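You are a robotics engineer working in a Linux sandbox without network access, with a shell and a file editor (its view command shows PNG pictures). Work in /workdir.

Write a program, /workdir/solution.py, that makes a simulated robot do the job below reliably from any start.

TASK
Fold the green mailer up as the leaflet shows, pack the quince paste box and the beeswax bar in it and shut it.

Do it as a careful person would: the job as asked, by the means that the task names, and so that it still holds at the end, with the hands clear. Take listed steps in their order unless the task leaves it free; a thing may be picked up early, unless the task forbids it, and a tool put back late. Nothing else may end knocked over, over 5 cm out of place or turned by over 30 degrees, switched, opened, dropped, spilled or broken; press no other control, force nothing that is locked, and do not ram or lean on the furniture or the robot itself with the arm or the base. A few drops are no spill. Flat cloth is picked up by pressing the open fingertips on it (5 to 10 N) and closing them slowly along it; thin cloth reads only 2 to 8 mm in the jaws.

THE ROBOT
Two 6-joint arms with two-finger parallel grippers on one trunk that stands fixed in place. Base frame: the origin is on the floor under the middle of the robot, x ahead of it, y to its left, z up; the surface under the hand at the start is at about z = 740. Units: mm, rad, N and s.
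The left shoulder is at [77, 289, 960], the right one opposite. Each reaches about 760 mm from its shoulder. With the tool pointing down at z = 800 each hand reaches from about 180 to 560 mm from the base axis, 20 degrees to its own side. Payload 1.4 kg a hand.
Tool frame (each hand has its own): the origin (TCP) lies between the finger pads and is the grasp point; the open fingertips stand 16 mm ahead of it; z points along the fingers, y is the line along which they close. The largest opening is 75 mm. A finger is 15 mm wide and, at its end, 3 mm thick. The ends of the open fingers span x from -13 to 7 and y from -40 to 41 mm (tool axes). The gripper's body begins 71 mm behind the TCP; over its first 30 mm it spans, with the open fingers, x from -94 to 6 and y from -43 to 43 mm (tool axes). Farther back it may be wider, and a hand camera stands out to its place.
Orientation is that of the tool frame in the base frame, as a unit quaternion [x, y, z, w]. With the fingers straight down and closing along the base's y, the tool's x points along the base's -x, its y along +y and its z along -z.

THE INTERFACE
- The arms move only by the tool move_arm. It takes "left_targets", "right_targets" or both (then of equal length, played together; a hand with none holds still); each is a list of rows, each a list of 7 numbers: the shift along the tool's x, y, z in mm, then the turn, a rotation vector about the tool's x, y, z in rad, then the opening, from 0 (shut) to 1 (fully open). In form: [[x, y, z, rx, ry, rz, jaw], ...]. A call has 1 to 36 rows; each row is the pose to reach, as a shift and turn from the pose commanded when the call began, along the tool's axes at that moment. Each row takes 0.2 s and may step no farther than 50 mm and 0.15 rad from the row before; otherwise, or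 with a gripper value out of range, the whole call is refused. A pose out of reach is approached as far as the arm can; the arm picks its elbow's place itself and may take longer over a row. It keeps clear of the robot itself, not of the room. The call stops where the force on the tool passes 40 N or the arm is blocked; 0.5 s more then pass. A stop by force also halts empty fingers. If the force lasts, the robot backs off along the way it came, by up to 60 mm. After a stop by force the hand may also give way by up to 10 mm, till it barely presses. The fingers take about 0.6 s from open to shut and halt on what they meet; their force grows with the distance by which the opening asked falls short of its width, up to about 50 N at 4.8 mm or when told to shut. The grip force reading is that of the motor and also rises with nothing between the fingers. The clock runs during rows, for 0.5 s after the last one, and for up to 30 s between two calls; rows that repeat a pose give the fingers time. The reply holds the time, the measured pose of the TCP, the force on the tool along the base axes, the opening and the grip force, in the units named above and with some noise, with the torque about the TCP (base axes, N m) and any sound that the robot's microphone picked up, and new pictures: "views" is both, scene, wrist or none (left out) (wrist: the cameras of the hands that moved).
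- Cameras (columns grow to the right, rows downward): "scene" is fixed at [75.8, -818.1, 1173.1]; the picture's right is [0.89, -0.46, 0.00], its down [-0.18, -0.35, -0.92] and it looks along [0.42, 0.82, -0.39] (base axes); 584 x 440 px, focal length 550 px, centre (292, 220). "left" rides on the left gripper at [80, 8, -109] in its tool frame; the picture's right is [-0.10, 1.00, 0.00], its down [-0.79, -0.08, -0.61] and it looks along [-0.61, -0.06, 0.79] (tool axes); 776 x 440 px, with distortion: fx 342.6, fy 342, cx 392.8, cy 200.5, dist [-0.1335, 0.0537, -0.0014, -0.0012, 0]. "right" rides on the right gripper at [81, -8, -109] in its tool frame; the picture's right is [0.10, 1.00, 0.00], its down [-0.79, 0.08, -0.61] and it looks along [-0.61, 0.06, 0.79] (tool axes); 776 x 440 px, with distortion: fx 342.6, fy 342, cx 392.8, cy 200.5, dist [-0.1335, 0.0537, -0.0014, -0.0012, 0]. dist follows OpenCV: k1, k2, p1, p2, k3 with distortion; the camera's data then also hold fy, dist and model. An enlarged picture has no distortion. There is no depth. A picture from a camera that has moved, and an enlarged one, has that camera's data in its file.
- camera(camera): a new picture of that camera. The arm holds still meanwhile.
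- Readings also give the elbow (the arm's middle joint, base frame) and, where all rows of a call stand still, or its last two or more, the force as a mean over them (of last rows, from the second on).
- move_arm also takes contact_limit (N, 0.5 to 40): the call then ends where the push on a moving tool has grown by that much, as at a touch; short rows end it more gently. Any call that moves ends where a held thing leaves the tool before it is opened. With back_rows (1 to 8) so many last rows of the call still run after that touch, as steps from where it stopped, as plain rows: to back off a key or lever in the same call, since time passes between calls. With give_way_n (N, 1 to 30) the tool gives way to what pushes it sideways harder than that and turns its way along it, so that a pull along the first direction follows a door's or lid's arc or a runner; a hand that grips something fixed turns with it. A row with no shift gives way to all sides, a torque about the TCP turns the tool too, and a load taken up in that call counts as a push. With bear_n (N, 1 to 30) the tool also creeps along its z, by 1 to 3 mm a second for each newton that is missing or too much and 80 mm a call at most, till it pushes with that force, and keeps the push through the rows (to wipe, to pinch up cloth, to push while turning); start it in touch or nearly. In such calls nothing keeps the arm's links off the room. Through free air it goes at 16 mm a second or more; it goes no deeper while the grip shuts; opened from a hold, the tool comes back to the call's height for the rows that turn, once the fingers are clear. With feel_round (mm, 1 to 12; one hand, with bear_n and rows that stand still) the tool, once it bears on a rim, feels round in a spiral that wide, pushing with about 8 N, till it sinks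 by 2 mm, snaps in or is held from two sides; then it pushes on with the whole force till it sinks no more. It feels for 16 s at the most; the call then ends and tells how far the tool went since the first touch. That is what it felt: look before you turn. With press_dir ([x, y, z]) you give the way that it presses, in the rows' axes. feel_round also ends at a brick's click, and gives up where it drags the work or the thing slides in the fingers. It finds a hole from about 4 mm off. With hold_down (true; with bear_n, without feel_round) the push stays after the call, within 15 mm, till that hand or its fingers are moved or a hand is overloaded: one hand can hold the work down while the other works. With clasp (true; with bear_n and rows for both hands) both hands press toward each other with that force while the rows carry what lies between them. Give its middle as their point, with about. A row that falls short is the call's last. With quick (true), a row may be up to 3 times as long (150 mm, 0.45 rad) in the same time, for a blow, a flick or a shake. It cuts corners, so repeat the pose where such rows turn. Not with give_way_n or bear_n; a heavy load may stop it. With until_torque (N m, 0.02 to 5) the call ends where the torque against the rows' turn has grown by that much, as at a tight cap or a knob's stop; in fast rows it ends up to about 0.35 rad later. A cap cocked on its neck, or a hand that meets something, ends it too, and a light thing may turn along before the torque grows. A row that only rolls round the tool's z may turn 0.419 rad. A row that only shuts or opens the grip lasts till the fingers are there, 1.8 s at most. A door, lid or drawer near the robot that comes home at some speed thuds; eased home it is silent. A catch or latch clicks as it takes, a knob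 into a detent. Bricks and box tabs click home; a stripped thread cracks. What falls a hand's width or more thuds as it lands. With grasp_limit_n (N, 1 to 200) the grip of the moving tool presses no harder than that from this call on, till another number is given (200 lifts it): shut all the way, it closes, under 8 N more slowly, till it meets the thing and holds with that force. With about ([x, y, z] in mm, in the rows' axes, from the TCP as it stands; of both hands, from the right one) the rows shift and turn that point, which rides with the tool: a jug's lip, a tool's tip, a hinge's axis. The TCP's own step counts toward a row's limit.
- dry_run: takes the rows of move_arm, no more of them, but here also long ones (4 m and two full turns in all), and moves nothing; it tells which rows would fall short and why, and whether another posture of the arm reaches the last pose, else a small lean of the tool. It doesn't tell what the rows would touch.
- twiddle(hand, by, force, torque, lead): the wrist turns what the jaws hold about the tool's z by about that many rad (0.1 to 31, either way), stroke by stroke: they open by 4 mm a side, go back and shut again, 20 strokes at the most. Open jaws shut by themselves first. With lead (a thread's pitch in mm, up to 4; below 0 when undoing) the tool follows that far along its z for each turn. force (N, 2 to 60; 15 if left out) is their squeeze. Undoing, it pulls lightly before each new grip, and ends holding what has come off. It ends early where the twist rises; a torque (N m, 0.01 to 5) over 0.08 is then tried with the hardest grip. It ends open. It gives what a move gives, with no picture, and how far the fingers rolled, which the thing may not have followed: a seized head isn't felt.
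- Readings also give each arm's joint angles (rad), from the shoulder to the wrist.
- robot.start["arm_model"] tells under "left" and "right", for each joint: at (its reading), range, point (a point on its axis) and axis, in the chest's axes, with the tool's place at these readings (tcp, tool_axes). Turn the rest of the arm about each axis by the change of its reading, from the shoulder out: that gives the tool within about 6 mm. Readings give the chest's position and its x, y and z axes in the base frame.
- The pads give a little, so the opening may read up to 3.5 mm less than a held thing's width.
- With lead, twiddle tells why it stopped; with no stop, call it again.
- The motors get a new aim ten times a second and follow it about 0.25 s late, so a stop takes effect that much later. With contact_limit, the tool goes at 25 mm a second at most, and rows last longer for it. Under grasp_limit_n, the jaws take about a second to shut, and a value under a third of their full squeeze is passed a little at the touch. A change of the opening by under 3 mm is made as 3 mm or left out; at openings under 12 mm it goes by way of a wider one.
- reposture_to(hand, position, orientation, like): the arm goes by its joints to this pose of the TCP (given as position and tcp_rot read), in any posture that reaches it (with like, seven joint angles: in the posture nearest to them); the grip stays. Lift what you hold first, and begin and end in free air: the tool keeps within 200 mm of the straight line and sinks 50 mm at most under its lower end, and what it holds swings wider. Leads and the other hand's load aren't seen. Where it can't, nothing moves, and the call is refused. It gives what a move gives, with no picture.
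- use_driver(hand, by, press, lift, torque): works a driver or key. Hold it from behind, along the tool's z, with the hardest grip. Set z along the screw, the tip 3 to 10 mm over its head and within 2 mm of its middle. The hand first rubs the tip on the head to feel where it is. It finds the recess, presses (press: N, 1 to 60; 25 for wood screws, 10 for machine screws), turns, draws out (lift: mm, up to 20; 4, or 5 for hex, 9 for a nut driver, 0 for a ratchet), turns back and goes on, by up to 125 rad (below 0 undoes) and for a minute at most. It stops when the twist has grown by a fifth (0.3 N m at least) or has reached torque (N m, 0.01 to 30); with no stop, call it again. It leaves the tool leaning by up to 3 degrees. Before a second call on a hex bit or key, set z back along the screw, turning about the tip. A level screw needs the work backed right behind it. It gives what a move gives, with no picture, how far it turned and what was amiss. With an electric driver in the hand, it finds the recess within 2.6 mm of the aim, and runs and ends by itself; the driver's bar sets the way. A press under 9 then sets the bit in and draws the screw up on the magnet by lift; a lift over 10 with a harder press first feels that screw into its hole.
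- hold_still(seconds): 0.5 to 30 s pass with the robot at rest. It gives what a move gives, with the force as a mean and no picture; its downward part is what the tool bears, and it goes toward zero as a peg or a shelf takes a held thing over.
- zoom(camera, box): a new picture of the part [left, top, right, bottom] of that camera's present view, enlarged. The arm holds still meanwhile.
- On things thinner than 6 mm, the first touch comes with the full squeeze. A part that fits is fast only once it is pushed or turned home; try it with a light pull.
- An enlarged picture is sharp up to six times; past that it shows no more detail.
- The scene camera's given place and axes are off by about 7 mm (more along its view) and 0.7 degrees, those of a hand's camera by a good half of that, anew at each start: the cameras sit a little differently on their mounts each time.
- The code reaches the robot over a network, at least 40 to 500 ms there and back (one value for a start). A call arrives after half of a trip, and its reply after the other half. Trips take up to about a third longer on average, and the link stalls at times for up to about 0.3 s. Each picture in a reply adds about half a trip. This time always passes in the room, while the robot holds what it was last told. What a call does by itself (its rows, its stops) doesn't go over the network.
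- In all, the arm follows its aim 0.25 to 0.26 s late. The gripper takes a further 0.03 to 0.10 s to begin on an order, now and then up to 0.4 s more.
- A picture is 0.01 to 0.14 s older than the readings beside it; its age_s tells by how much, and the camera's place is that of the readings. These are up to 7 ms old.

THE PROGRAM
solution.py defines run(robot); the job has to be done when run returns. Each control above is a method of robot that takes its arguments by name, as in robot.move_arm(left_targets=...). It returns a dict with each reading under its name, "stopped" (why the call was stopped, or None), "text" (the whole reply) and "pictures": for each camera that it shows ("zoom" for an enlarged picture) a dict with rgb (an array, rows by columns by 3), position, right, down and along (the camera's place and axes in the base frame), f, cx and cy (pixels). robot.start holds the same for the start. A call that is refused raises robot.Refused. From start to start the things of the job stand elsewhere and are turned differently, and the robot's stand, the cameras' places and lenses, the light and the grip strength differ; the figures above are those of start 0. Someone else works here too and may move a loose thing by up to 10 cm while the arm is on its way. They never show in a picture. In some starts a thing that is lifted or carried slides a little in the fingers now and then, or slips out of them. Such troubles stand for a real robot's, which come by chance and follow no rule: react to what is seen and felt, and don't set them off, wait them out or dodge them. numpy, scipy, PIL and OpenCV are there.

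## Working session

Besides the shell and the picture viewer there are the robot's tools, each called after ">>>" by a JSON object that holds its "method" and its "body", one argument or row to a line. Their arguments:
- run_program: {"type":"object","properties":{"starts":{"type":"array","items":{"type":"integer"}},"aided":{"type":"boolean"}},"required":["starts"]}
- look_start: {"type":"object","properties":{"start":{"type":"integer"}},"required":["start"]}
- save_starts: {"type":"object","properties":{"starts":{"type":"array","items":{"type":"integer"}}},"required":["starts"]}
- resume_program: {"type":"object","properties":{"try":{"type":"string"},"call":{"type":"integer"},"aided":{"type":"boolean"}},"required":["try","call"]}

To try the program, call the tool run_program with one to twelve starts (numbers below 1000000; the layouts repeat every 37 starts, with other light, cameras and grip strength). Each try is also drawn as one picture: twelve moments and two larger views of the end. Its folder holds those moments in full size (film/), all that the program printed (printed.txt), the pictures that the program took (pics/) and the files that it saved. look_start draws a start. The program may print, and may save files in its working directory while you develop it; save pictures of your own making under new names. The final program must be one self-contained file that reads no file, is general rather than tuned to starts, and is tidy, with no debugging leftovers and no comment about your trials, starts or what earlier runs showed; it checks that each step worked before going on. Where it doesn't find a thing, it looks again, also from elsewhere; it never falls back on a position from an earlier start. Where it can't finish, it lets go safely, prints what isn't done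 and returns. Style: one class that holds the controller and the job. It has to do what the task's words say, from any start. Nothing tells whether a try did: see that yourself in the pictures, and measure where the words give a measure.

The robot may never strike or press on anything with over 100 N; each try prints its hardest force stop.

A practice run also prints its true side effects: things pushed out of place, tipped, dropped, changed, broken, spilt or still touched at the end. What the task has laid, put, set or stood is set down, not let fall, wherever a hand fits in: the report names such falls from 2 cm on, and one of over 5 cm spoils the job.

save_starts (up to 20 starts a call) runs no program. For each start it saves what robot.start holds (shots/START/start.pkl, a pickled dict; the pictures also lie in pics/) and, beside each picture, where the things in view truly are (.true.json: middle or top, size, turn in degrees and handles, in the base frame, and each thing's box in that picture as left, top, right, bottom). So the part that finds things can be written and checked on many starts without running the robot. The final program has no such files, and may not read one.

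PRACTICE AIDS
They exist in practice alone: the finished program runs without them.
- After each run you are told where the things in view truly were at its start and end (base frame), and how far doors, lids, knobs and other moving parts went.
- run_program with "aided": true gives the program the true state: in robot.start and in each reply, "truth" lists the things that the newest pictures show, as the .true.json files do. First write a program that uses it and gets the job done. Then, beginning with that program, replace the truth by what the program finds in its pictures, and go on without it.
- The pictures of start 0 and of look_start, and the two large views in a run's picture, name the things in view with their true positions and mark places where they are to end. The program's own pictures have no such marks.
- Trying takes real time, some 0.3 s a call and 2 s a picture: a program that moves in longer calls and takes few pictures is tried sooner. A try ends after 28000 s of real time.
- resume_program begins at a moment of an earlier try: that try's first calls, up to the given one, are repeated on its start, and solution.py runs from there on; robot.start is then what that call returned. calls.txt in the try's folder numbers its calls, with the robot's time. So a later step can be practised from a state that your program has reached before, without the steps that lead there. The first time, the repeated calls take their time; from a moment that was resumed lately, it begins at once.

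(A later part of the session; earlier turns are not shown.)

View /workdir/pics/m.png

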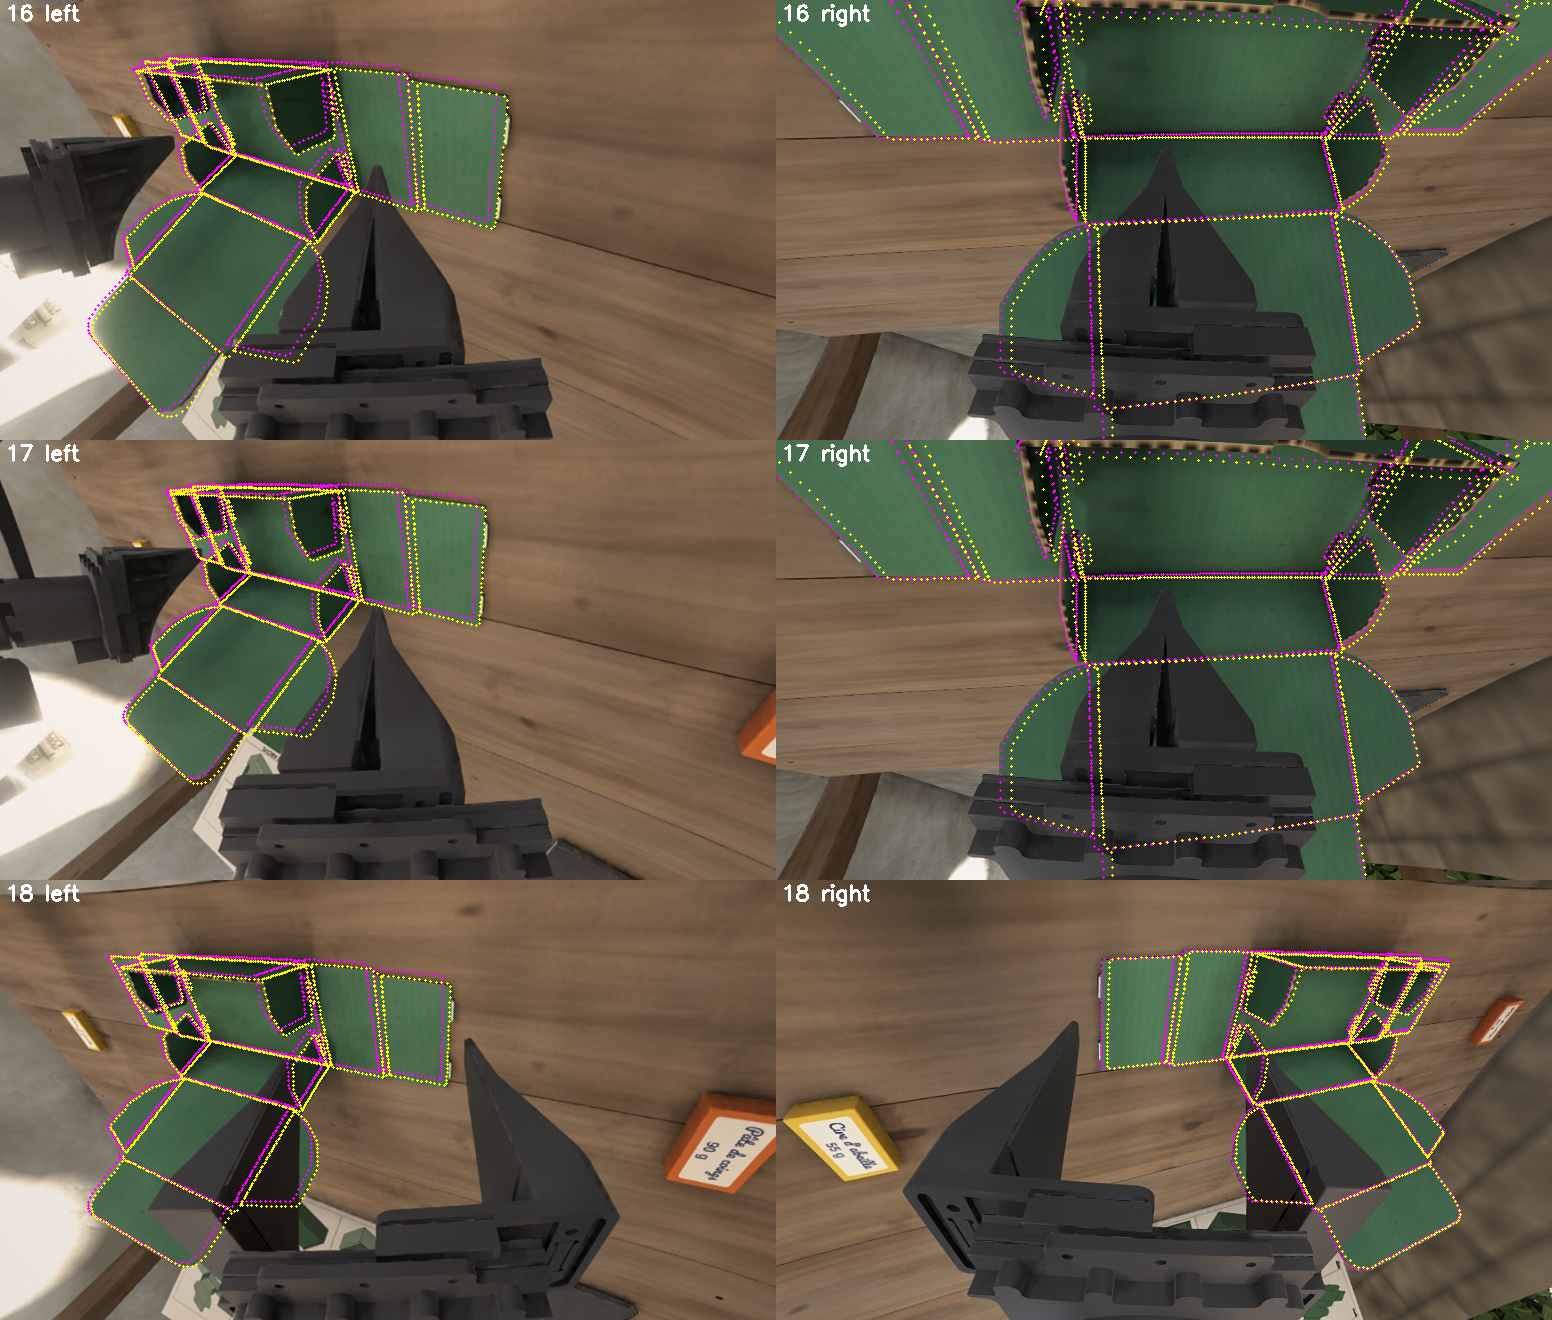

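```bash
cd /workdir; wc -l job.py solution.py; cat solution.py | head -40; diff job.py dev/job_075.py && echo same
```

```text
 1518 job.py
    5 solution.py
 1523 total
import sys
sys.path.insert(0,'/workdir/dev')
from watch import *
def run(robot):
    go(robot)
same
```

```bash
cd /workdir; sed -n 1,420p job.py
```

```text
"""Folds a one-piece card mailer with two arms, packs two goods in it and shuts it.

Lengths are in mm and angles in degrees. The mailer's frame lies under the middle of its base, with u along the
front wall and v toward the lid; s is the sign of u at one of its sides. A pose is (position, rotation, opening)."""
import re

import cv2
import numpy as np
from scipy import ndimage
from scipy.spatial.transform import Rotation

HANDS = ("left", "right")
SIDE = {"left": 1, "right": -1}
X, Y, Z = np.eye(3)
TABLE = 740.0
CARD = 3.0
OPEN = 75.0
PACKING_TILT = 27.0
STIFFNESS = 4.0  # N/mm, of an arm along z
SAG = np.array([0, 2.0, 2.6, 8.6, 8.6, 0]) / 1000  # of each joint, per mm of lever
FLAW_SPREAD = np.array([1, 1.5, 2, 2.5, 2.5, 2.5, 0.6, 0.6, 4, 4, 4])
MOUNT_SPREAD = np.array([3.5, 3.5, 3.5, 0.35, 0.35, 0.35])

# The gripper's shape in the tool frame.
FINGER = np.array([(5.8, 14.9, -28.8), (5.8, 6.7, -6.8), (5.8, 2.9, 16.2), (4.3, 0, 17.2), (-7.5, 0, 14.2),
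                   (-17.7, 0, 2.2), (-37, 0, -27.8), (-47.7, 0, -42.8)])
FINGER_ROOT = np.array([(7, 0, -62), (7, 31, -62), (-70, 0, -62), (-70, 31, -62)])
BODY = np.array([(x, y, z) for x, wide, z in ((-94, 50, -62), (-3, 50, -62), (-94, 50, -100), (-30, 50, -100),
                                              (-74, 30, -230), (-14, 30, -230)) for y in (wide, -wide)], float)

# Each good's length, width and height; its range of hue; its range of hue and least saturation where light pales it.
GOODS = {"quince paste box": (85.0, 48.0, 19.0, (13, 26), (10, 31, 0.53)),
         "beeswax bar": (78.0, 42.0, 18.0, (33, 54), (43, 66, 0.22))}
CORNERS = np.array([(a, b, c) for a in (0.5, -0.5) for b in (0.5, -0.5) for c in (0.5, -0.5)])

# One half of the flat mailer's outline, and one of the four slots in its base.
HALF = [(0, -124), (95, -124), (125, -119.5), (149.5, -106), (149.5, -60), (164, -60), (164, -56), (232, -53.5),
        (232, 53.5), (164, 56), (164, 60), (149.5, 60), (149.5, 106), (125, 119.5), (87, 125), (109, 134),
        (128.5, 150.5), (142, 174.5), (142, 212.5), (87, 231.5), (87, 238.5), (82.5, 238.5), (82.5, 279),
        (77, 291.5), (64.5, 297), (0, 297)]
OUTLINE = np.array(HALF + [(-u, v) for u, v in HALF[-2:0:-1]], float)
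SLOT = [(89.2, 18.5), (89.2, 43), (93.8, 43), (93.8, 18.5)]
EARS = {1: "back ear", -1: "front ear"}


# ---------------------------------------------------------------- geometry

def unit(vector):
    return np.asarray(vector, float) / np.linalg.norm(vector)


def sin(degrees):
    return np.sin(np.radians(degrees))


def cos(degrees):
    return np.cos(np.radians(degrees))


def tan(degrees):
    return np.tan(np.radians(degrees))


def wrap(degrees):
    return (degrees + 180) % 360 - 180


def spin(axis, degrees):
    return cv2.Rodrigues(np.radians(degrees) * np.asarray(axis, float))[0]


def frame(z, x):
    z = unit(z)
    x = unit(x - z * (x @ z))
    return np.column_stack([x, np.cross(z, x), z])


def tilted(ahead, tilt):
    """A tool that points down, its tips leading along `ahead` by the tilt and its camera behind them."""
    return frame(-Z + ahead * tan(tilt), -ahead)


def leaning(toward, lean, tilt):
    """A tool whose pads face along `toward`, its tips leading that way by `lean` and away from the robot by `tilt`."""
    across = np.cross(toward, Z)
    return spin(across, lean) @ tilted(across * np.sign(across[0]), tilt)


def tip_at(point, tool, jaw=0.0, facing=None):
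    """The pose that puts the middle of the fingertips, or the tip of the pad that faces that way, on the point."""
    aside = 0 if facing is None else -np.sign(tool[:, 1] @ facing) * jaw / 2
    return np.asarray(point, float) - tool @ (0, aside, 16), tool, jaw


def along_line(corners, spacing):
    """Points along a line of corners, with the line's direction at each."""
    found = []
    for a, b in zip(corners, corners[1:]):
        count = int(np.linalg.norm(b - a) // spacing)
        found += [(a + (b - a) * (i + 0.5) / count, unit(b - a)) for i in range(count)]
    return found


# ---------------------------------------------------------------- the arms

def linkage(hand, position, rotation):
    """The arm at this tool pose: a point on each joint's axis, the axes, and how far (rad) it stays from its limits."""
    z = rotation[:, 2]
    foot = np.array([60, 300 * SIDE[hand], 960.0])
    wrist = position - 166.7 * z - 43.8 * rotation[:, 0]
    out = unit((wrist - foot) * (1, 1, 0))
    across = np.array([-out[1], out[0], 0])
    pitch = np.arctan2(z @ out, z[2]) % (2 * np.pi)
    link = out * np.sin(pitch) + Z * np.cos(pitch)
    axis = out * np.cos(pitch) - Z * np.sin(pitch)
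    yaw = np.arctan2(z @ across, link @ z)
    roll = np.arctan2(-axis @ rotation[:, 1], axis @ rotation[:, 0])
    shoulder, knuckle = foot + 20 * out, wrist - 74 * link
    r, h = (knuckle - shoulder) @ out, (knuckle - shoulder)[2]
    stretch = (r * r + h * h - 264 ** 2 - 252.2 ** 2) / (2 * 264 * 252.2)
    bend = np.arccos(np.clip(stretch, -1, 1))
    lift = np.arctan2(r, h) - np.arctan2(252.2 * np.sin(bend), 264 + 252.2 * np.cos(bend))
    elbow = shoulder + 264 * (out * np.sin(lift) + Z * np.cos(lift))
    margin = min(bend - 0.2 - max(0, stretch - 1), 1.536 - abs(pitch - lift - bend - 0.24),
                 1.536 - abs(yaw), 2.059 - abs(roll))
    points = np.array([foot, shoulder, elbow, knuckle, wrist, wrist])
    return points, np.array([Z, across, across, across, axis, z]), margin


def slack(hand, position, rotation):
    """How far the arm stays from its limits and from the trunk at this pose; below 0 where it cannot get there."""
    camera, body = position + rotation @ (87, 0, -119), position + rotation @ (-40, 0, -82)
    trunk = min(max(camera[0] - 195, camera[2] - 885), max(body[0] - 235, body[2] - 900)) / 100
    return min(linkage(hand, position, rotation)[2], trunk)


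def arm_error(hand, position, rotation, flaws):
    """The turn and the shift from the tool's pose as read to its true pose.

    The flaws are six joint offsets, two tilts of the arm's foot and that foot's shift; the joints also sag."""
    points, axes, _ = linkage(hand, position, rotation)
    sag = SAG * (np.cross(points[4] + 45 * rotation[:, 2] - points, -Z) * axes).sum(1)
    turns = np.vstack([axes, X, Y]) * np.radians(flaws[:8] + np.r_[sag, 0, 0])[:, None]
    shift = np.cross(turns, position - points[[0, 1, 2, 3, 4, 5, 0, 0]]).sum(0) + flaws[8:]
    return cv2.Rodrigues(turns.sum(0))[0], shift


# ---------------------------------------------------------------- the mailer

def mailer_net():
    """The panels as they lie flat: name -> (parent, point on the crease, way out from the crease, corners)."""
    def mirrored(*half):
        return [*half, *((-u, v) for u, v in half[::-1])]

    panels = {"base": (None, None, None, mirrored((98.2, -59), (98.2, 59))),
              "front": ("base", (0, -59), -Y, mirrored((95, -59), (95, -124))),
              "back": ("base", (0, 59), Y, mirrored((95, 59), (95, 124))),
              "lid": ("back", (0, 124), Y, mirrored((87, 124), (87, 238.5))),
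              "tuck": ("lid", (0, 238.5), Y, mirrored((82.5, 238.5), (82.5, 279), (77, 291.5), (64.5, 297)))}
    ear = [(95, 62), (149.5, 62), (149.5, 106), (125, 119.5), (95, 122)]
    for s in (1, -1):
        for name, parent, corners in (
                ("front ear", "front", [(u, -v) for u, v in ear]),
                ("back ear", "back", ear),
                ("wing", "lid", [(87, 125), (109, 134), (128.5, 150.5), (142, 174.5), (142, 212.5), (87, 231.5)]),
                ("outer", "base", [(98.2, -60), (163.3, -60), (163.3, 60), (98.2, 60)]),
                ("rim", ("outer", s), [(163.3, -56), (170.2, -56), (170.2, 56), (163.3, 56)]),
                ("inner", ("rim", s), [(170.2, -55), (232, -53.5), (232, 53.5), (170.2, 55)])):
            panels[name, s] = (parent, (s * corners[0][0], 0), s * X, [(s * u, v) for u, v in corners])
    return panels


NET = mailer_net()
CREASES = [(name, parent, np.array([*at, CARD / 2]), np.cross(way, Z))
           for name, (parent, at, way, _) in NET.items() if parent]


def panel_borders():
    """Points along the flat panels' borders: panel numbers, points, outward normals, is a cut edge, is in a slot."""
    def on_crease(point, normal):
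        return any(abs((point[:2] - at) @ way[:2]) < 0.5 and abs(normal @ way) > 0.99
                   and np.dot(corners, way[1::-1]).min() < point[:2] @ way[1::-1] < np.dot(corners, way[1::-1]).max()
                   for parent, at, way, corners in NET.values() if parent)

    loops = [(0, [(u * a, v * b) for u, v in SLOT], -1) for a in (1, -1) for b in (1, -1)]
    loops += [(number, corners, 1) for number, (*_, corners) in enumerate(NET.values())]
    found = []
    for number, corners, sense in loops:
        corners = np.array([(*corner, 0) for corner in corners + corners[:1]], float)
        for point, direction in along_line(corners, 4.5):
            normal = np.cross(direction, Z)
            normal *= sense * np.sign(normal @ (point - corners.mean(0)))
            found.append((number, point, normal, not on_crease(point, normal), sense < 0))
    return tuple(map(np.array, zip(*found)))


PANEL, BORDER, OUTWARD, CUT, IN_SLOT = panel_borders()


def folded(place, angles):
    """Rotations and offsets of all panels in the base frame, for a mailer at (x, y, yaw) with these crease angles."""
    frames = {"base": (spin(Z, place[2]), np.array([*place[:2], TABLE]))}
    for name, parent, hinge, axis in CREASES:
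        turn = spin(axis, angles.get(name, 0))
        rotation, offset = frames[parent]
        frames[name] = rotation @ turn, offset + rotation @ (hinge - turn @ hinge)
    return tuple(map(np.array, zip(*frames.values())))


def carried(frames, numbers, points):
    """Points given in the frames of these numbers, in the base frame."""
    return np.einsum("nij,nj->ni", frames[0][numbers], points) + frames[1][numbers]


def first_hit(panels, eye, points):
    """How far toward each point (1: at the point) the line of sight meets card; infinite where it meets none."""
    nearest = np.full(len(points), np.inf)
    for rotation, offset, (*_, corners) in zip(*panels, NET.values()):
        origin, rays = (eye - offset) @ rotation, (points - eye) @ rotation
        t = (CARD * (origin[2] > CARD / 2) - origin[2]) / rays[:, 2]
        edges = np.roll(corners, -1, 0) - corners
        off = (origin + rays * t[:, None])[:, None, :2] - corners
        sides = edges[:, 0] * off[..., 1] - edges[:, 1] * off[..., 0]
        inside = (t > 0) & ((sides >= 0).all(1) | (sides <= 0).all(1))
        nearest[inside] = np.minimum(nearest, t)[inside]
    return nearest


# ---------------------------------------------------------------- pictures

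def sight(picture):
    """A view: the picture, its camera's axes (right, down and along as columns), and what is green or wood in it."""
    axes = Rotation.from_matrix(np.column_stack([picture[k] for k in ("right", "down", "along")])).as_matrix()
    red, green, blue = cv2.split(cv2.GaussianBlur(np.ascontiguousarray(picture["rgb"]).astype("f"), (0, 0), 0.7))
    excess = green - 0.75 * red - 0.25 * blue
    return dict(picture, axes=axes, position=np.array(picture["position"], float), excess=excess,
                green=np.clip((excess / (green + 8) - 0.08) / 0.14, 0, 1), wood=(red > 1.15 * blue + 5) & (excess < 0))


def corrected(view, mount, flaws=None):
    """The view of a hand's camera, put where that camera truly is."""
    position, axes = view["position"], view["axes"]
    if flaws is not None:
        turn, shift = arm_error(view["hand"], *view["tool"], flaws)
        position, axes = view["tool"][0] + shift + turn @ (position - view["tool"][0]), turn @ axes
    return dict(view, position=position + axes @ mount[:3], axes=axes @ spin(mount[3:], 1))


def project(view, points):
    """The pixels of base-frame points; NaN for points far outside the lens' field."""
    d = (points - view["position"]) @ view["axes"]
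    x, y = d[..., 0] / d[..., 2], d[..., 1] / d[..., 2]
    r2 = x * x + y * y
    k1, k2, p1, p2, _ = view.get("dist", np.zeros(5))
    scale = np.where((d[..., 2] > 10) & (r2 < 6), 1 + k1 * r2 + k2 * r2 * r2, np.nan)
    x, y = x * scale + 2 * p1 * x * y + p2 * (r2 + 2 * x * x), y * scale + p1 * (r2 + 2 * y * y) + 2 * p2 * x * y
    return np.stack([view["cx"] + view["f"] * x, view["cy"] + view.get("fy", view["f"]) * y], -1)


def cast(view, pixels, height):
    """Where the pixels' lines of sight meet the level that far over the table."""
    lens = np.array([[view["f"], 0, view["cx"]], [0, view.get("fy", view["f"]), view["cy"]], [0, 0, 1]])
    rays = cv2.undistortPoints(np.float32(pixels), lens, view.get("dist")).reshape(-1, 2)
    rays = np.insert(rays, 2, 1, axis=1) @ view["axes"].T
    drop = TABLE + height - view["position"][2]
    return np.float32(view["position"][:2] + rays[:, :2] * drop / np.minimum(rays[:, 2:], -0.01))


def sample(image, pixels):
    flat = np.nan_to_num(pixels, nan=-9).reshape(-1, 2)
    return ndimage.map_coordinates(image, flat.T[::-1], float, order=1, cval=np.nan).reshape(pixels.shape[:-1])


def fill_hull(image, pixels):
    pixels = pixels[np.isfinite(pixels[:, 0])]
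    if len(pixels):
        cv2.fillConvexPoly(image, cv2.convexHull(np.int32(pixels * 8)), 1, shift=3)


def normals_at(view, points, directions):
    """The picture's normals of edges that run these ways, each to the edge's left."""
    tangent = project(view, points + directions) - project(view, points)
    return tangent[:, ::-1] * (1, -1) / np.linalg.norm(tangent, axis=1)[:, None]


def mailer_outline(view, panels):
    """The border points where green should end in this view: against the background, a slot or a brown cut edge."""
    rotation, eye = panels[0][PANEL], view["position"]
    above = ((eye - panels[1][PANEL]) * rotation[:, :, 2]).sum(1) > CARD / 2
    flat = BORDER + Z * CARD * above[:, None]
    points = carried(panels, PANEL, flat)
    out = np.einsum("nij,nj->ni", rotation, OUTWARD)
    along = np.cross(out, rotation[:, :, 2]) * np.where(above, 1, -1)[:, None]
    aside = np.cross(along, points - eye)
    aside /= np.linalg.norm(aside, axis=1)[:, None]
    clear = np.isinf(first_hit(panels, eye, points + 2 * aside)) & np.isinf(first_hit(panels, eye, points + 6 * aside))
    brown = IN_SLOT | CUT & (((eye - points) * out).sum(1) > 0.4 * np.linalg.norm(eye - points, axis=1))
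    seen = (first_hit(panels, eye, points - 2 * out) > 0.995) & ((aside * out).sum(1) > 0.1)
    normal = normals_at(view, points, along)
    keep = (clear | brown) & seen & np.isfinite(sample(view["green"], project(view, points)) + normal[:, 0])
    return PANEL[keep], flat[keep], normal[keep]


def finger_outline(view, tool):
    """Points on the open fingers' outline, where green should end when they hang over the mailer."""
    found = [found for s in (1, -1) for found in along_line((FINGER + Y * OPEN / 2)[::s] * (1, s, 1), 2.0)]
    points, directions = map(np.array, zip(*found))
    numbers = np.zeros(len(points), int)
    return numbers, points, normals_at(view, carried(tool, numbers, points), directions @ tool[0][0].T)


def match(view, pixels, normals, reach):
    """Along each normal, the offset of the nearest clear step from green to something else; NaN where there is none."""
    steps = np.arange(-reach - 4, reach + 4.1)
    line = pixels[:, None] + normals[:, None] * steps[:, None]
    green, excess = sample(view["green"], line), sample(view["excess"], line)
    drop = np.nan_to_num((green[:, :-8] + green[:, 2:-6]) / 2 - np.minimum(green[:, 5:-3], green[:, 6:-2]))
    slope = np.nan_to_num(excess[:, 3:-5] - excess[:, 5:-3])
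    steps = steps[4:-4]
    best = (drop + 0.1 * slope / (1 + slope.max(1, initial=0)[:, None]) - 0.3 * np.abs(steps) / reach).argmax(1)
    weight = np.maximum(slope, 1e-3) ** 2 * (np.abs(steps - steps[best][:, None]) < 3)
    return np.where(drop[np.arange(len(best)), best] > 0.45, (weight * steps).sum(1) / weight.sum(1), np.nan)


def fit_edges(model, outline, spread, reaches):
    """Robust Gauss-Newton on edges. `model` turns parameters, 0 give or take `spread`, into views and frames.

    Gives the parameters and, for each view, which of its outline points lie on an edge."""
    x = np.zeros(len(spread))
    for reach in reaches:
        views, frames = model(x)
        picks = [outline(view, frames) for view in views]

        def pixels(x):
            views, frames = model(x)
            return [project(view, carried(frames, *pick[:2])) for view, pick in zip(views, picks)]

        here, normals = pixels(x), np.concatenate([pick[2] for pick in picks])
        matches = [match(view, at, pick[2], reach) for view, at, pick in zip(views, here, picks)]
        slopes = np.column_stack([((np.concatenate(pixels(x + d / 100)) - np.concatenate(here)) * normals).sum(1) * 100
                                  for d in np.diag(spread)])
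        usable = np.isfinite(np.concatenate(matches) + slopes.sum(1))
        slopes, offsets = slopes[usable], np.concatenate(matches)[usable]
        step = np.zeros(len(x))
        for scale in (reach, reach / 2, reach / 4, reach / 4):
            weighted = slopes.T / (1 + ((offsets - slopes @ step) / scale) ** 2) / max(2.5, reach / 2) ** 2
            step = np.linalg.solve(weighted @ slopes + np.eye(len(x)), weighted @ offsets - x / spread)
        x = x + step * spread
    return x, [np.abs(offsets) < 2.5 for offsets in matches]


def share(found):
    """The part of an outline that lies on edges; a short outline counts for less."""
    return found.sum() / max(len(found), 70)


def coverage(views, panels):
    """How well the mailer's silhouette covers what is green in these views and leaves out the rest."""
    points, total = carried(panels, PANEL, BORDER + Z * CARD / 2), 0
    for view in views:
        shape = np.zeros(view["votes"].shape, "u1")
        for pixels in np.split((project(view, points) - 1.5) / 4, np.flatnonzero(np.diff(PANEL)) + 1):
            fill_hull(shape, pixels)
        total += view["votes"][shape > 0].sum()
    return total


def fit_mailer(views, place, angles, free, doubted, stray):
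    """Fit the place, good to about `stray`, and the free creases: by the silhouette first, then by the edges.

    A doubted crease is tried through its whole swing. Gives the share of the outline found, the place and the angles."""
    def panels(x):
        return folded(x[:3], {**angles, **dict(zip(free, x[3:]))})

    def score(x):
        return coverage(views, panels(x)) - 14 * np.minimum(np.abs(x - start) / spread, 3).sum()

    rough = start = np.r_[place, [angles.get(name, 0) for name in free]]
    spread = np.r_[stray, stray, stray / 4, [9.0] * len(free)]
    for sweep, steps in enumerate(((0.5, 1, 1.7), (0.3, 0.8, 1.5), (0.15, 0.4, 0.9), (0.1, 0.3))):
        for name, way in zip([None] * 3 + free * (sweep > 0), np.diag(spread)):
            tried = np.r_[0, steps, np.negative(steps)]
            if name in doubted and sweep < 3:
                tried = np.r_[tried, np.arange(-4, 18) - rough @ way / (way @ way)]
            rough = max(rough + tried[:, None] * way, key=score)
    x, found = fit_edges(lambda x: (views, panels(rough + x)), mailer_outline,
                         np.r_[10, 10, 4, spread[3:]], (30, 20, 12, 6, 4, 4))
    return share(np.concatenate(found)), (rough + x)[:3], dict(zip(free, (rough + x)[3:]))


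def search_blank(views):
    """The place (x, y, yaw) where the flat mailer best covers what is green and leaves out what is wood."""
    cell, half = 6.0, 48
    xs, ys = np.arange(-100, 950, cell), np.arange(-650, 650, cell)
    ground = np.stack([*np.meshgrid(xs, ys, indexing="ij"), np.full((len(xs), len(ys)), TABLE + CARD)], -1)
    green, wood = (sum(np.nan_to_num(sample(view[k].astype("f"), project(view, ground))) for view in views)
                   for k in ("green", "wood"))
    green, wood = (np.float32(votes / (green + wood + 0.3)) for votes in (green, wood))
    best = (-np.inf,)
    for yaw in range(0, 360, 4):
        turn = spin(Z, yaw)[:2, :2]
        shape = np.zeros((2 * half + 1,) * 2, "f")
        cv2.fillPoly(shape, [np.int32(np.round((OUTLINE - (0, 70)) @ turn.T / cell + half)[:, ::-1])], 1)
        ring = cv2.dilate(shape, np.ones((7, 7))) - shape
        score = cv2.matchTemplate(green - wood, shape, cv2.TM_CCORR) - cv2.matchTemplate(green, ring, cv2.TM_CCORR)
        i, j = np.unravel_index(score.argmax(), score.shape)
        best = max(best, (score[i, j], *(np.array([xs[i + half], ys[j + half]]) - turn @ (0, 70)), wrap(yaw)))
    return np.array(best[1:])


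def patches(view, name):
    """The pixels of each patch that has a good's colour, and each pixel's vote for or against that good."""
    (low, high), (pale_low, pale_high, pale_rich) = GOODS[name][3:]
    blurred = cv2.GaussianBlur(np.float32(view["rgb"]) / 255, (0, 0), 0.7)
    hue, rich, light = cv2.split(cv2.cvtColor(blurred, cv2.COLOR_RGB2HSV))
    own = ndimage.binary_opening((hue > low) & (hue < high) & (rich > 0.57) & (light > 0.1), np.ones((2, 2)))
    pale = (hue > pale_low) & (hue < pale_high) & (rich > pale_rich) & (light > 0.6)
    label, other = (rich < 0.2) & (light > 0.65), view["wood"] | (view["green"] > 0.5)
    count, groups = cv2.connectedComponents(cv2.dilate(np.uint8(own), np.ones((9, 9))))
    found = [pixels for group in range(1, count) if len(pixels := np.argwhere(own & (groups == group))[:, ::-1]) >= 40]
```

```bash
cd /workdir; sed -n 420,800p job.py
```

```text
    found = [pixels for group in range(1, count) if len(pixels := np.argwhere(own & (groups == group))[:, ::-1]) >= 40]
    body, framed = np.zeros((2, *own.shape), "u1")
    regions = cv2.connectedComponents(cv2.dilate(np.uint8(own | pale), np.ones((5, 5))))[1]
    for pixels in found:
        fill_hull(body, pixels)
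        fill_hull(framed, np.argwhere(regions == regions[pixels[0, 1], pixels[0, 0]])[:, ::-1])
    cases = [pale | (body > 0), np.isnan(view["green"]), label & (framed > 0), label | other]
    return found, np.float32(np.select(cases, [1, 0, 0.6, -0.8]))


def fit_good(view, name, votes, place, starts, spread):
    """Climb from these starts to where a good's silhouette gathers most votes; `place` gives its middle and axes.

    Gives the parameters, the silhouette's outline, and its votes as a share of its area."""
    def outline(x):
        middle, axes = place(x)
        return cv2.convexHull(np.float32(np.nan_to_num(project(view, middle + (CORNERS * GOODS[name][:3]) @ axes.T))))[:, 0]

    def score(x):
        pixels = outline(x)
        left, top, right, bottom = np.int32(np.maximum(np.r_[pixels.min(0), pixels.max(0) + 1], 0))
        part = votes[top:bottom, left:right]
        shape = np.zeros(np.maximum(part.shape, 1), "u1")
        fill_hull(shape, pixels - (left, top))
        return (part * shape).sum()

    ways = (np.array(list(np.ndindex(3, 3, 3))) - 1) * spread
    for step in (1, 1, 0.6, 0.35, 0.2, 0.2, 0.12, 0.07, 0.04):
        starts = sorted((max(x + ways * step, key=score) for x in starts), key=score)[-int(1 + 3 * step):]
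    best = starts[-1]
    return best, outline(best), score(best) / max(cv2.contourArea(outline(best)), 1500)


def spot_good(views, name):
    """The clearest sighting of a good that lies on the table: (clearness up to 1, middle, yaw), or None."""
    def place(x):
        return np.array([*x[:2], TABLE + GOODS[name][2] / 2]), spin(Z, x[2])

    found = []
    for view in views:
        groups, votes = patches(view, name)
        for pixels in groups:
            middle = cast(view, pixels.mean(0), GOODS[name][2] / 2)[0]
            if 150 < middle[0] < 780 and abs(middle[1]) < 640:
                starts = [np.r_[middle, yaw] for yaw in range(0, 180, 45)]
                x, outline, clear = fit_good(view, name, votes, place, starts, (18, 18, 18))
                within = np.mean([cv2.pointPolygonTest(outline, pixel, True) > -3 for pixel in pixels[::7].tolist()])
                if clear * within ** 3 > 0.2:
                    found.append((clear * within ** 3, np.array([*x[:2], TABLE]), x[2]))
    return max(found, key=lambda good: good[0], default=None)


class Packer:
    """The controller and the job. A step that cannot be done raises RuntimeError."""

    def __init__(self, robot):
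        self.robot = robot
        self.state = robot.start
        self.flaws = {hand: np.zeros(len(FLAW_SPREAD)) for hand in HANDS}
        self.mount = {hand: np.zeros(len(MOUNT_SPREAD)) for hand in HANDS}
        self.aim = {hand: self.pose(hand) for hand in HANDS}
        self.jaw = {hand: min(OPEN, self.state[hand + "_opening"]) for hand in HANDS}
        self.pressing = {}
        self.anchor = {}
        self.clicks = 0
        self.place = self.home = self.centre = self.axes = self.U = self.V = None
        self.angles = {}
        self.loose = ("front", "back", "lid")
        self.parked = {}

    # ------------------------------------------------------------ moving

    def reading(self, hand):
        return (np.array(self.state[hand + "_position"], float),
                Rotation.from_quat(self.state[hand + "_tcp_rot"]).as_matrix())

    def pose(self, hand):
        """Where the tool truly is."""
        position, rotation = self.reading(hand)
        turn, shift = arm_error(hand, position, rotation, self.flaws[hand])
        return position + shift, turn @ rotation

    def as_read(self, hand, position, rotation):
        """What the arm reads when its tool truly is at this pose."""
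        read = position, rotation
        for _ in range(2):
            turn, shift = arm_error(hand, *read, self.flaws[hand])
            read = position - shift, turn.T @ rotation
        return read

    def tip(self, hand, facing=None, aimed=False):
        position, rotation = self.aim[hand] if aimed else self.pose(hand)
        return position - tip_at(np.zeros(3), rotation, self.jaw[hand], facing)[0]

    def opening(self, hand):
        return self.state[hand + "_opening"]

    def drift(self, holder):
        """How far the mailer has dragged the hand that holds it."""
        return (self.tip(holder) - self.anchor[holder]) * (1, 1, 0)

    def sync(self, *hands):
        """Count further moves from where these hands are."""
        for hand in hands:
            self.aim[hand] = self.pose(hand)

    def cut_up(self, ways, step):
        """Each hand's way as poses that are at most a step and a small turn apart; None keeps a value."""
        poses = {hand: [(*self.aim[hand], self.jaw[hand])] for hand in ways}
        for i in range(max(map(len, ways.values()))):
            legs, count = {}, 1
            for hand, way in ways.items():
                start, given = poses[hand][-1], (*way[min(i, len(way) - 1)], None, None)
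                position, rotation, jaw = (old if new is None else new for old, new in zip(start, given))
                by, twist = position - start[0], Rotation.from_matrix(start[1].T @ rotation).as_rotvec(degrees=True)
                count = max(count, int(np.ceil(max(np.linalg.norm(by) / step, np.linalg.norm(twist) / 7.7))))
                legs[hand] = start, by, twist, jaw
            for hand, (start, by, twist, jaw) in legs.items():
                poses[hand] += [(start[0] + by * t, start[1] @ spin(twist, t), jaw)
                                for t in np.arange(1, count + 1) / count]
        return {hand: way[1:] for hand, way in poses.items()}

    def play(self, poses, press, options):
        """One call of move_arm; tells whether it ran to its end."""
        for hand, way in poses.items():
            origin, axes = self.as_read(hand, *self.aim[hand])
            rows = []
            for position, rotation, jaw in way:
                position, rotation = self.as_read(hand, position, rotation)
                turn = Rotation.from_matrix(axes.T @ rotation).as_rotvec()
                rows.append(np.r_[(position - origin) @ axes, turn, np.clip(jaw / OPEN, 0, 1)].tolist())
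            options[hand + "_targets"] = rows
            if "bear_n" in options:
                options["press_dir"] = (press @ axes).tolist()
        try:
            self.state = self.robot.move_arm(views="none", **options)
        except self.robot.Refused:
            self.state = dict(self.state, stopped=None)
            return False
        self.clicks += self.state["text"].count("click")
        for hand, way in poses.items():
            self.aim[hand], self.jaw[hand] = way[-1][:2], way[-1][2]
            self.pressing.pop(hand, None)
        if self.state["stopped"] or "out of reach" in self.state["text"]:
            self.sync(*poses)
            return False
        for hand in poses if "bear_n" in options else ():
            crept = (self.aim[hand][0] - self.pose(hand)[0])[2] + options["bear_n"] / STIFFNESS
            self.aim[hand] = (self.aim[hand][0] - press * crept / press[2], self.aim[hand][1])
        return True

    def move(self, ways, step=40.0, press=-Z, **options):
        """Lead one or both hands through poses, pressing along `press` with bear_n; tells whether they got to the end.

        A stop ends the push of a hand that holds the work down, so it is renewed; if that hand caused it, the move goes on."""
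        jolts = 0
        while ways:
            poses, done = self.cut_up(ways, step), 36
            drifts = {hand: self.drift(hand) for hand in self.pressing if hand not in ways}
            if not self.play({hand: way[:36] for hand, way in poses.items()}, press, dict(options)):
                if not self.state["stopped"]:
                    return False
                cause = re.search(r"row (\d+) \((\w+) hand", self.state["text"])
                for hand, drift in drifts.items():
                    self.sync(hand)
                    self.lean_on(hand, *self.pressing[hand])
                    self.anchor[hand] -= drift
                if not cause or cause[2] in ways or (jolts := jolts + 1) > 3:
                    return False
                done = min(int(cause[1]), *map(len, poses.values())) - 1
            ways = {hand: way[done:] for hand, way in poses.items() if way[done:]}
        return True

    def shift(self, hand, by, **options):
        return self.move({hand: [(self.aim[hand][0] + by,)]}, **options)

    def stay(self, hands, rows, **options):
        return self.move({hand: [(None,)] * rows for hand in hands}, **options)

    def wait(self, seconds):
        self.state = self.robot.hold_still(seconds=seconds)

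    def eased(self, hand, position, rotation, jaw):
        """The pose, turned as little as it takes to keep the arm's joints off their limits."""
        def margin(rotation):
            return linkage(hand, *self.as_read(hand, position, rotation))[2]

        for _ in range(14):
            if margin(rotation) > 0.09:
                break
            rotation = max((spin(axis, by) @ rotation for axis in (X, Y, Z) for by in (2, -2)), key=margin)
        return position, rotation, jaw

    def travel(self, goals, height):
        """Up to this height over the table, across and down to each hand's pose; higher if that is cut short."""
        for extra in (0, 30, 60):
            ways = {}
            for hand, (position, rotation, jaw) in goals.items():
                up, over = (np.r_[at[:2], max(at[2], TABLE + height + extra)] for at in (self.aim[hand][0], position))
                ways[hand] = [(up,), (over, rotation, jaw), (position,), (position,), (position,)]
            self.move({hand: [self.eased(hand, *pose) for pose in way] for hand, way in self.cut_up(ways, 45).items()}, 46)
            self.sync(*goals)
            if all(np.linalg.norm(self.aim[hand][0] - goal[0]) < 35 for hand, goal in goals.items()):
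                break

    def rest(self, *hands, height=140.0):
        self.travel({hand: (np.array([340, 330 * SIDE[hand], 900.0]), tilted(X, 10), OPEN) for hand in hands}, height)

    def withdraw(self, hand, by):
        """Draw a hand back along its fingers, leaning it outward if that is cut short."""
        self.sync(hand)
        position, rotation = self.aim[hand]
        goal = position - rotation[:, 2] * by
        for lean in (0, 10, 20):
            self.move({hand: [(goal, spin(X, -lean * SIDE[hand]) @ rotation)]}, step=20)
            if np.linalg.norm(self.aim[hand][0] - goal) < 0.3 * by:
                break

    def release(self, hand, jaw, by):
        """Take the strain out of a gripping hand, open it this far and draw it back."""
        self.move({hand: [(self.pose(hand)[0], None, jaw)] * 3}, grasp_limit_n=200)
        self.withdraw(hand, by)

    def unload(self, *hands, rise=50.0):
        """Take the sideways strain out of pressing hands, then lift them."""
        self.move({hand: [(np.r_[self.pose(hand)[0][:2], self.aim[hand][0][2]],), (self.pose(hand)[0] + Z * rise,)]
                   for hand in hands})
        self.sync(*hands)

    def land(self, hand, point, tool, jaw=0.0, facing=None, force=4.0, height=60.0):
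        """Set a fingertip down on a point, by touch."""
        self.travel({hand: tip_at(point + Z * 30, tool, jaw, facing)}, height)
        self.move({hand: [tip_at(point + Z * 5, tool, jaw, facing)]})
        self.stay([hand], 5, bear_n=force)

    def lean_on(self, hand, force, way=None):
        """Press in stages, by default partly along the fingers, and leave the hand pressing."""
        way = unit(self.aim[hand][1][:, 2] - Z) if way is None else way
        self.pressing.pop(hand, None)
        for push in force * np.array([1, 0.9, 0.8, 0.7, 0.55]):
            if all(self.stay([hand], 3, press=way, bear_n=part * push, hold_down=True) for part in (0.5, 0.85, 1)):
                self.pressing[hand] = push, way
                break
        self.anchor[hand] = self.tip(hand)

    def trace(self, hand, path, holder=None, facing=None, limit=40.0, step=20.0):
        """Lead a fingertip through (point, tool, opening), making up for its arm's give and for the holder's drift."""
        for point, tool, jaw in path:
            lag = 1.1 * (self.tip(hand, facing, aimed=True) - self.tip(hand, facing))
            lag *= min(1, limit / max(np.linalg.norm(lag), 1))
            self.move({hand: [tip_at(point + lag + (self.drift(holder) if holder else 0), tool, jaw, facing)]}, step=step)

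    # ------------------------------------------------------------ looking

    def put(self, place):
        """Take this (x, y, yaw) as the mailer's place."""
        self.place = np.array([*place[:2], wrap(place[2])])
        self.centre, self.axes = np.array([*place[:2], TABLE]), spin(Z, place[2])
        self.U, self.V = self.axes[:, 0], self.axes[:, 1]
        self.anchor = {hand: self.tip(hand) for hand in HANDS}

    def follow(self, holder):
        self.put(self.place + self.drift(holder))

    def spot(self, u, v, z=0.0):
        return self.centre + self.axes @ (u, v, z)

    def local(self, point):
        return (point - self.centre) @ self.axes

    def height_of(self, panel, u, v):
        """How high over the table a point of the flat mailer now is."""
        return carried(folded(self.place, self.angles), [list(NET).index(panel)], [(u, v, 0)])[0, 2] - TABLE

    def at_home(self, leeway=1.0):
        """Whether the mailer lies where both hands can work on it."""
        off = self.place - self.home
        return np.linalg.norm(off[:2]) < 18 * leeway and abs(wrap(off[2])) < 6 * leeway

    def snap(self, hand):
        """A new view from a hand's camera, with both hands' readings."""
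        return dict(sight(self.robot.camera(camera=hand)["pictures"][hand]), hand=hand, tool=self.reading(hand),
                    grippers=[(h, self.reading(h), self.opening(h)) for h in HANDS])

    def true_view(self, view):
        return corrected(view, self.mount[view["hand"]], self.flaws[view["hand"]])

    def masked(self, view):
        """The view with the grippers blanked out, and with coarse votes for and against the mailer."""
        true, hidden = self.true_view(view), np.zeros(view["green"].shape, "u1")
        for hand, (position, rotation), jaw in view["grippers"]:
            turn, shift = arm_error(hand, position, rotation, self.flaws[hand])
            for s in (1, -1):
                finger = (np.vstack([FINGER[::-1], FINGER_ROOT]) + Y * jaw / 2) * (1, s, 1)
                for part in (finger[:7], np.vstack([finger[:2], finger[6:]]), BODY):
                    fill_hull(hidden, project(true, position + shift + part @ (turn @ rotation).T))
        green = np.where(cv2.dilate(hidden, np.ones((7, 7))), np.nan, view["green"])
        votes = np.float32(np.nan_to_num(1.3 * green - 0.3 - 0.7 * view["wood"]))
        return dict(view, green=green, votes=cv2.resize(votes, None, fx=0.25, fy=0.25, interpolation=cv2.INTER_AREA))

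    def view(self, hand):
        return self.true_view(self.masked(self.snap(hand)))

    def spread_out(self, x, y, apart, height, lean, tilt):
        """Hold both hands, open, at either side of a point."""
        self.travel({hand: tip_at((x, y + apart * SIDE[hand], TABLE + height), leaning(-Y * SIDE[hand], lean, tilt), OPEN)
                     for hand in HANDS}, 110)
        self.stay(HANDS, 1)

    def recognise(self, views, *doubted):
        """Update the mailer's place and creases from these views; tells whether it was recognised."""
        free = list(dict.fromkeys([name for name in self.loose if name in self.angles] + list(doubted)))
        fit = fit_mailer(views, self.place, self.angles, free, doubted, 12)
        if fit[0] < 0.7:
            wide = fit_mailer(views, self.place, self.angles, free, doubted, 55)
            fit = wide if wide[0] > fit[0] + 0.08 else fit
        if fit[0] > 0.5:
            self.put(fit[1])
            self.angles.update(fit[2])
        return fit[0] > 0.5

    def look(self, hands, *doubted):
        """Recognise the mailer from where these hands are, or else with the first of them drawn back for a moment."""
        views = [self.view(hand) for hand in hands]
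        if self.recognise(views, *doubted):
            return True
        position, rotation = self.aim[hands[0]]
        self.move({hands[0]: [(position - rotation[:, 2] * 60,)] * 3})
        farther = self.view(hands[0])
        self.move({hands[0]: [(position,)] * 2})
        return self.recognise([farther] + views[1:], *doubted)

    def survey(self, *doubted):
        """Recognise the mailer with both hands clear of it; gives the views."""
        for nearer, apart, height, lean, tilt in ((75, 240, 150, 22, 0), (95, 200, 190, 12, -5), (50, 320, 120, 40, 0)):
            self.spread_out(max(self.centre[0] - nearer, 320), self.centre[1] / 2, apart, height, lean, tilt)
            views = [self.view(hand) for hand in HANDS]
            if self.recognise(views, *doubted):
                return views
        raise RuntimeError("the mailer cannot be made out")

    def fit_arms(self, shots):
        """Fit the cameras' mounts to the fingers, then both arms' flaws to the flat mailer; gives the two worst shares."""
        fingers = []
        for hand in HANDS:
            own = [view for view in shots if view["hand"] == hand]
            view = dict(own[0], **{k: np.max([shot[k] for shot in own], 0) for k in ("green", "excess")})
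            tool = view["tool"][1][None], view["tool"][0][None]
            self.mount[hand], found = fit_edges(lambda x: ([corrected(view, x)], tool), finger_outline,
                                                MOUNT_SPREAD, (30, 20, 10, 5, 4, 4))
            fingers.append(share(found[0]))
        self.flaws = {hand: np.zeros(len(FLAW_SPREAD)) for hand in HANDS}
        start = search_blank([self.true_view(view) for view in shots])
        views = [self.masked(view) for view in shots]

        def model(x):
            flaws = dict(zip(HANDS, x[3:].reshape(2, -1)))
            return [corrected(v, self.mount[v["hand"]], flaws[v["hand"]]) for v in views], folded(start + x[:3], {})

        x, found = fit_edges(model, mailer_outline, np.r_[20, 20, 6, FLAW_SPREAD, FLAW_SPREAD], (50, 40, 25, 15, 8, 4, 4))
        self.flaws = dict(zip(HANDS, x[3:].reshape(2, -1)))
        self.put(start + x[:3])
        self.sync(*HANDS)
        return min(fingers), min((share(own) for own in found if len(own) > 70), default=0)

    def calibrate(self):
        """Find the flat mailer, and use it as a target to measure how far the cameras and arms are off their readings.

        Gives the views, and whether the mailer lay well enough under both hands."""
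        for attempt in range(3):
            self.spread_out(315, 0, 140, 200, 0, -12)
            shots = [self.snap(hand) for hand in HANDS]
            self.put(search_blank(shots))
            middle = np.clip(self.spot(0, 60)[1], -100, 100)
            for x, *posture in ((400, 115, 125, 8, 8), (400, 130, 105, 48, 12), (425, 105, 135, 15, 26)):
                self.spread_out(x, middle, *posture)
                shots += [self.snap(hand) for hand in HANDS]
            fingers, mailer = self.fit_arms(shots)
            if mailer > 0.45:
                return [self.true_view(view) for view in shots], fingers > 0.65 and mailer > 0.6
        raise RuntimeError("the flat mailer cannot be made out")
```

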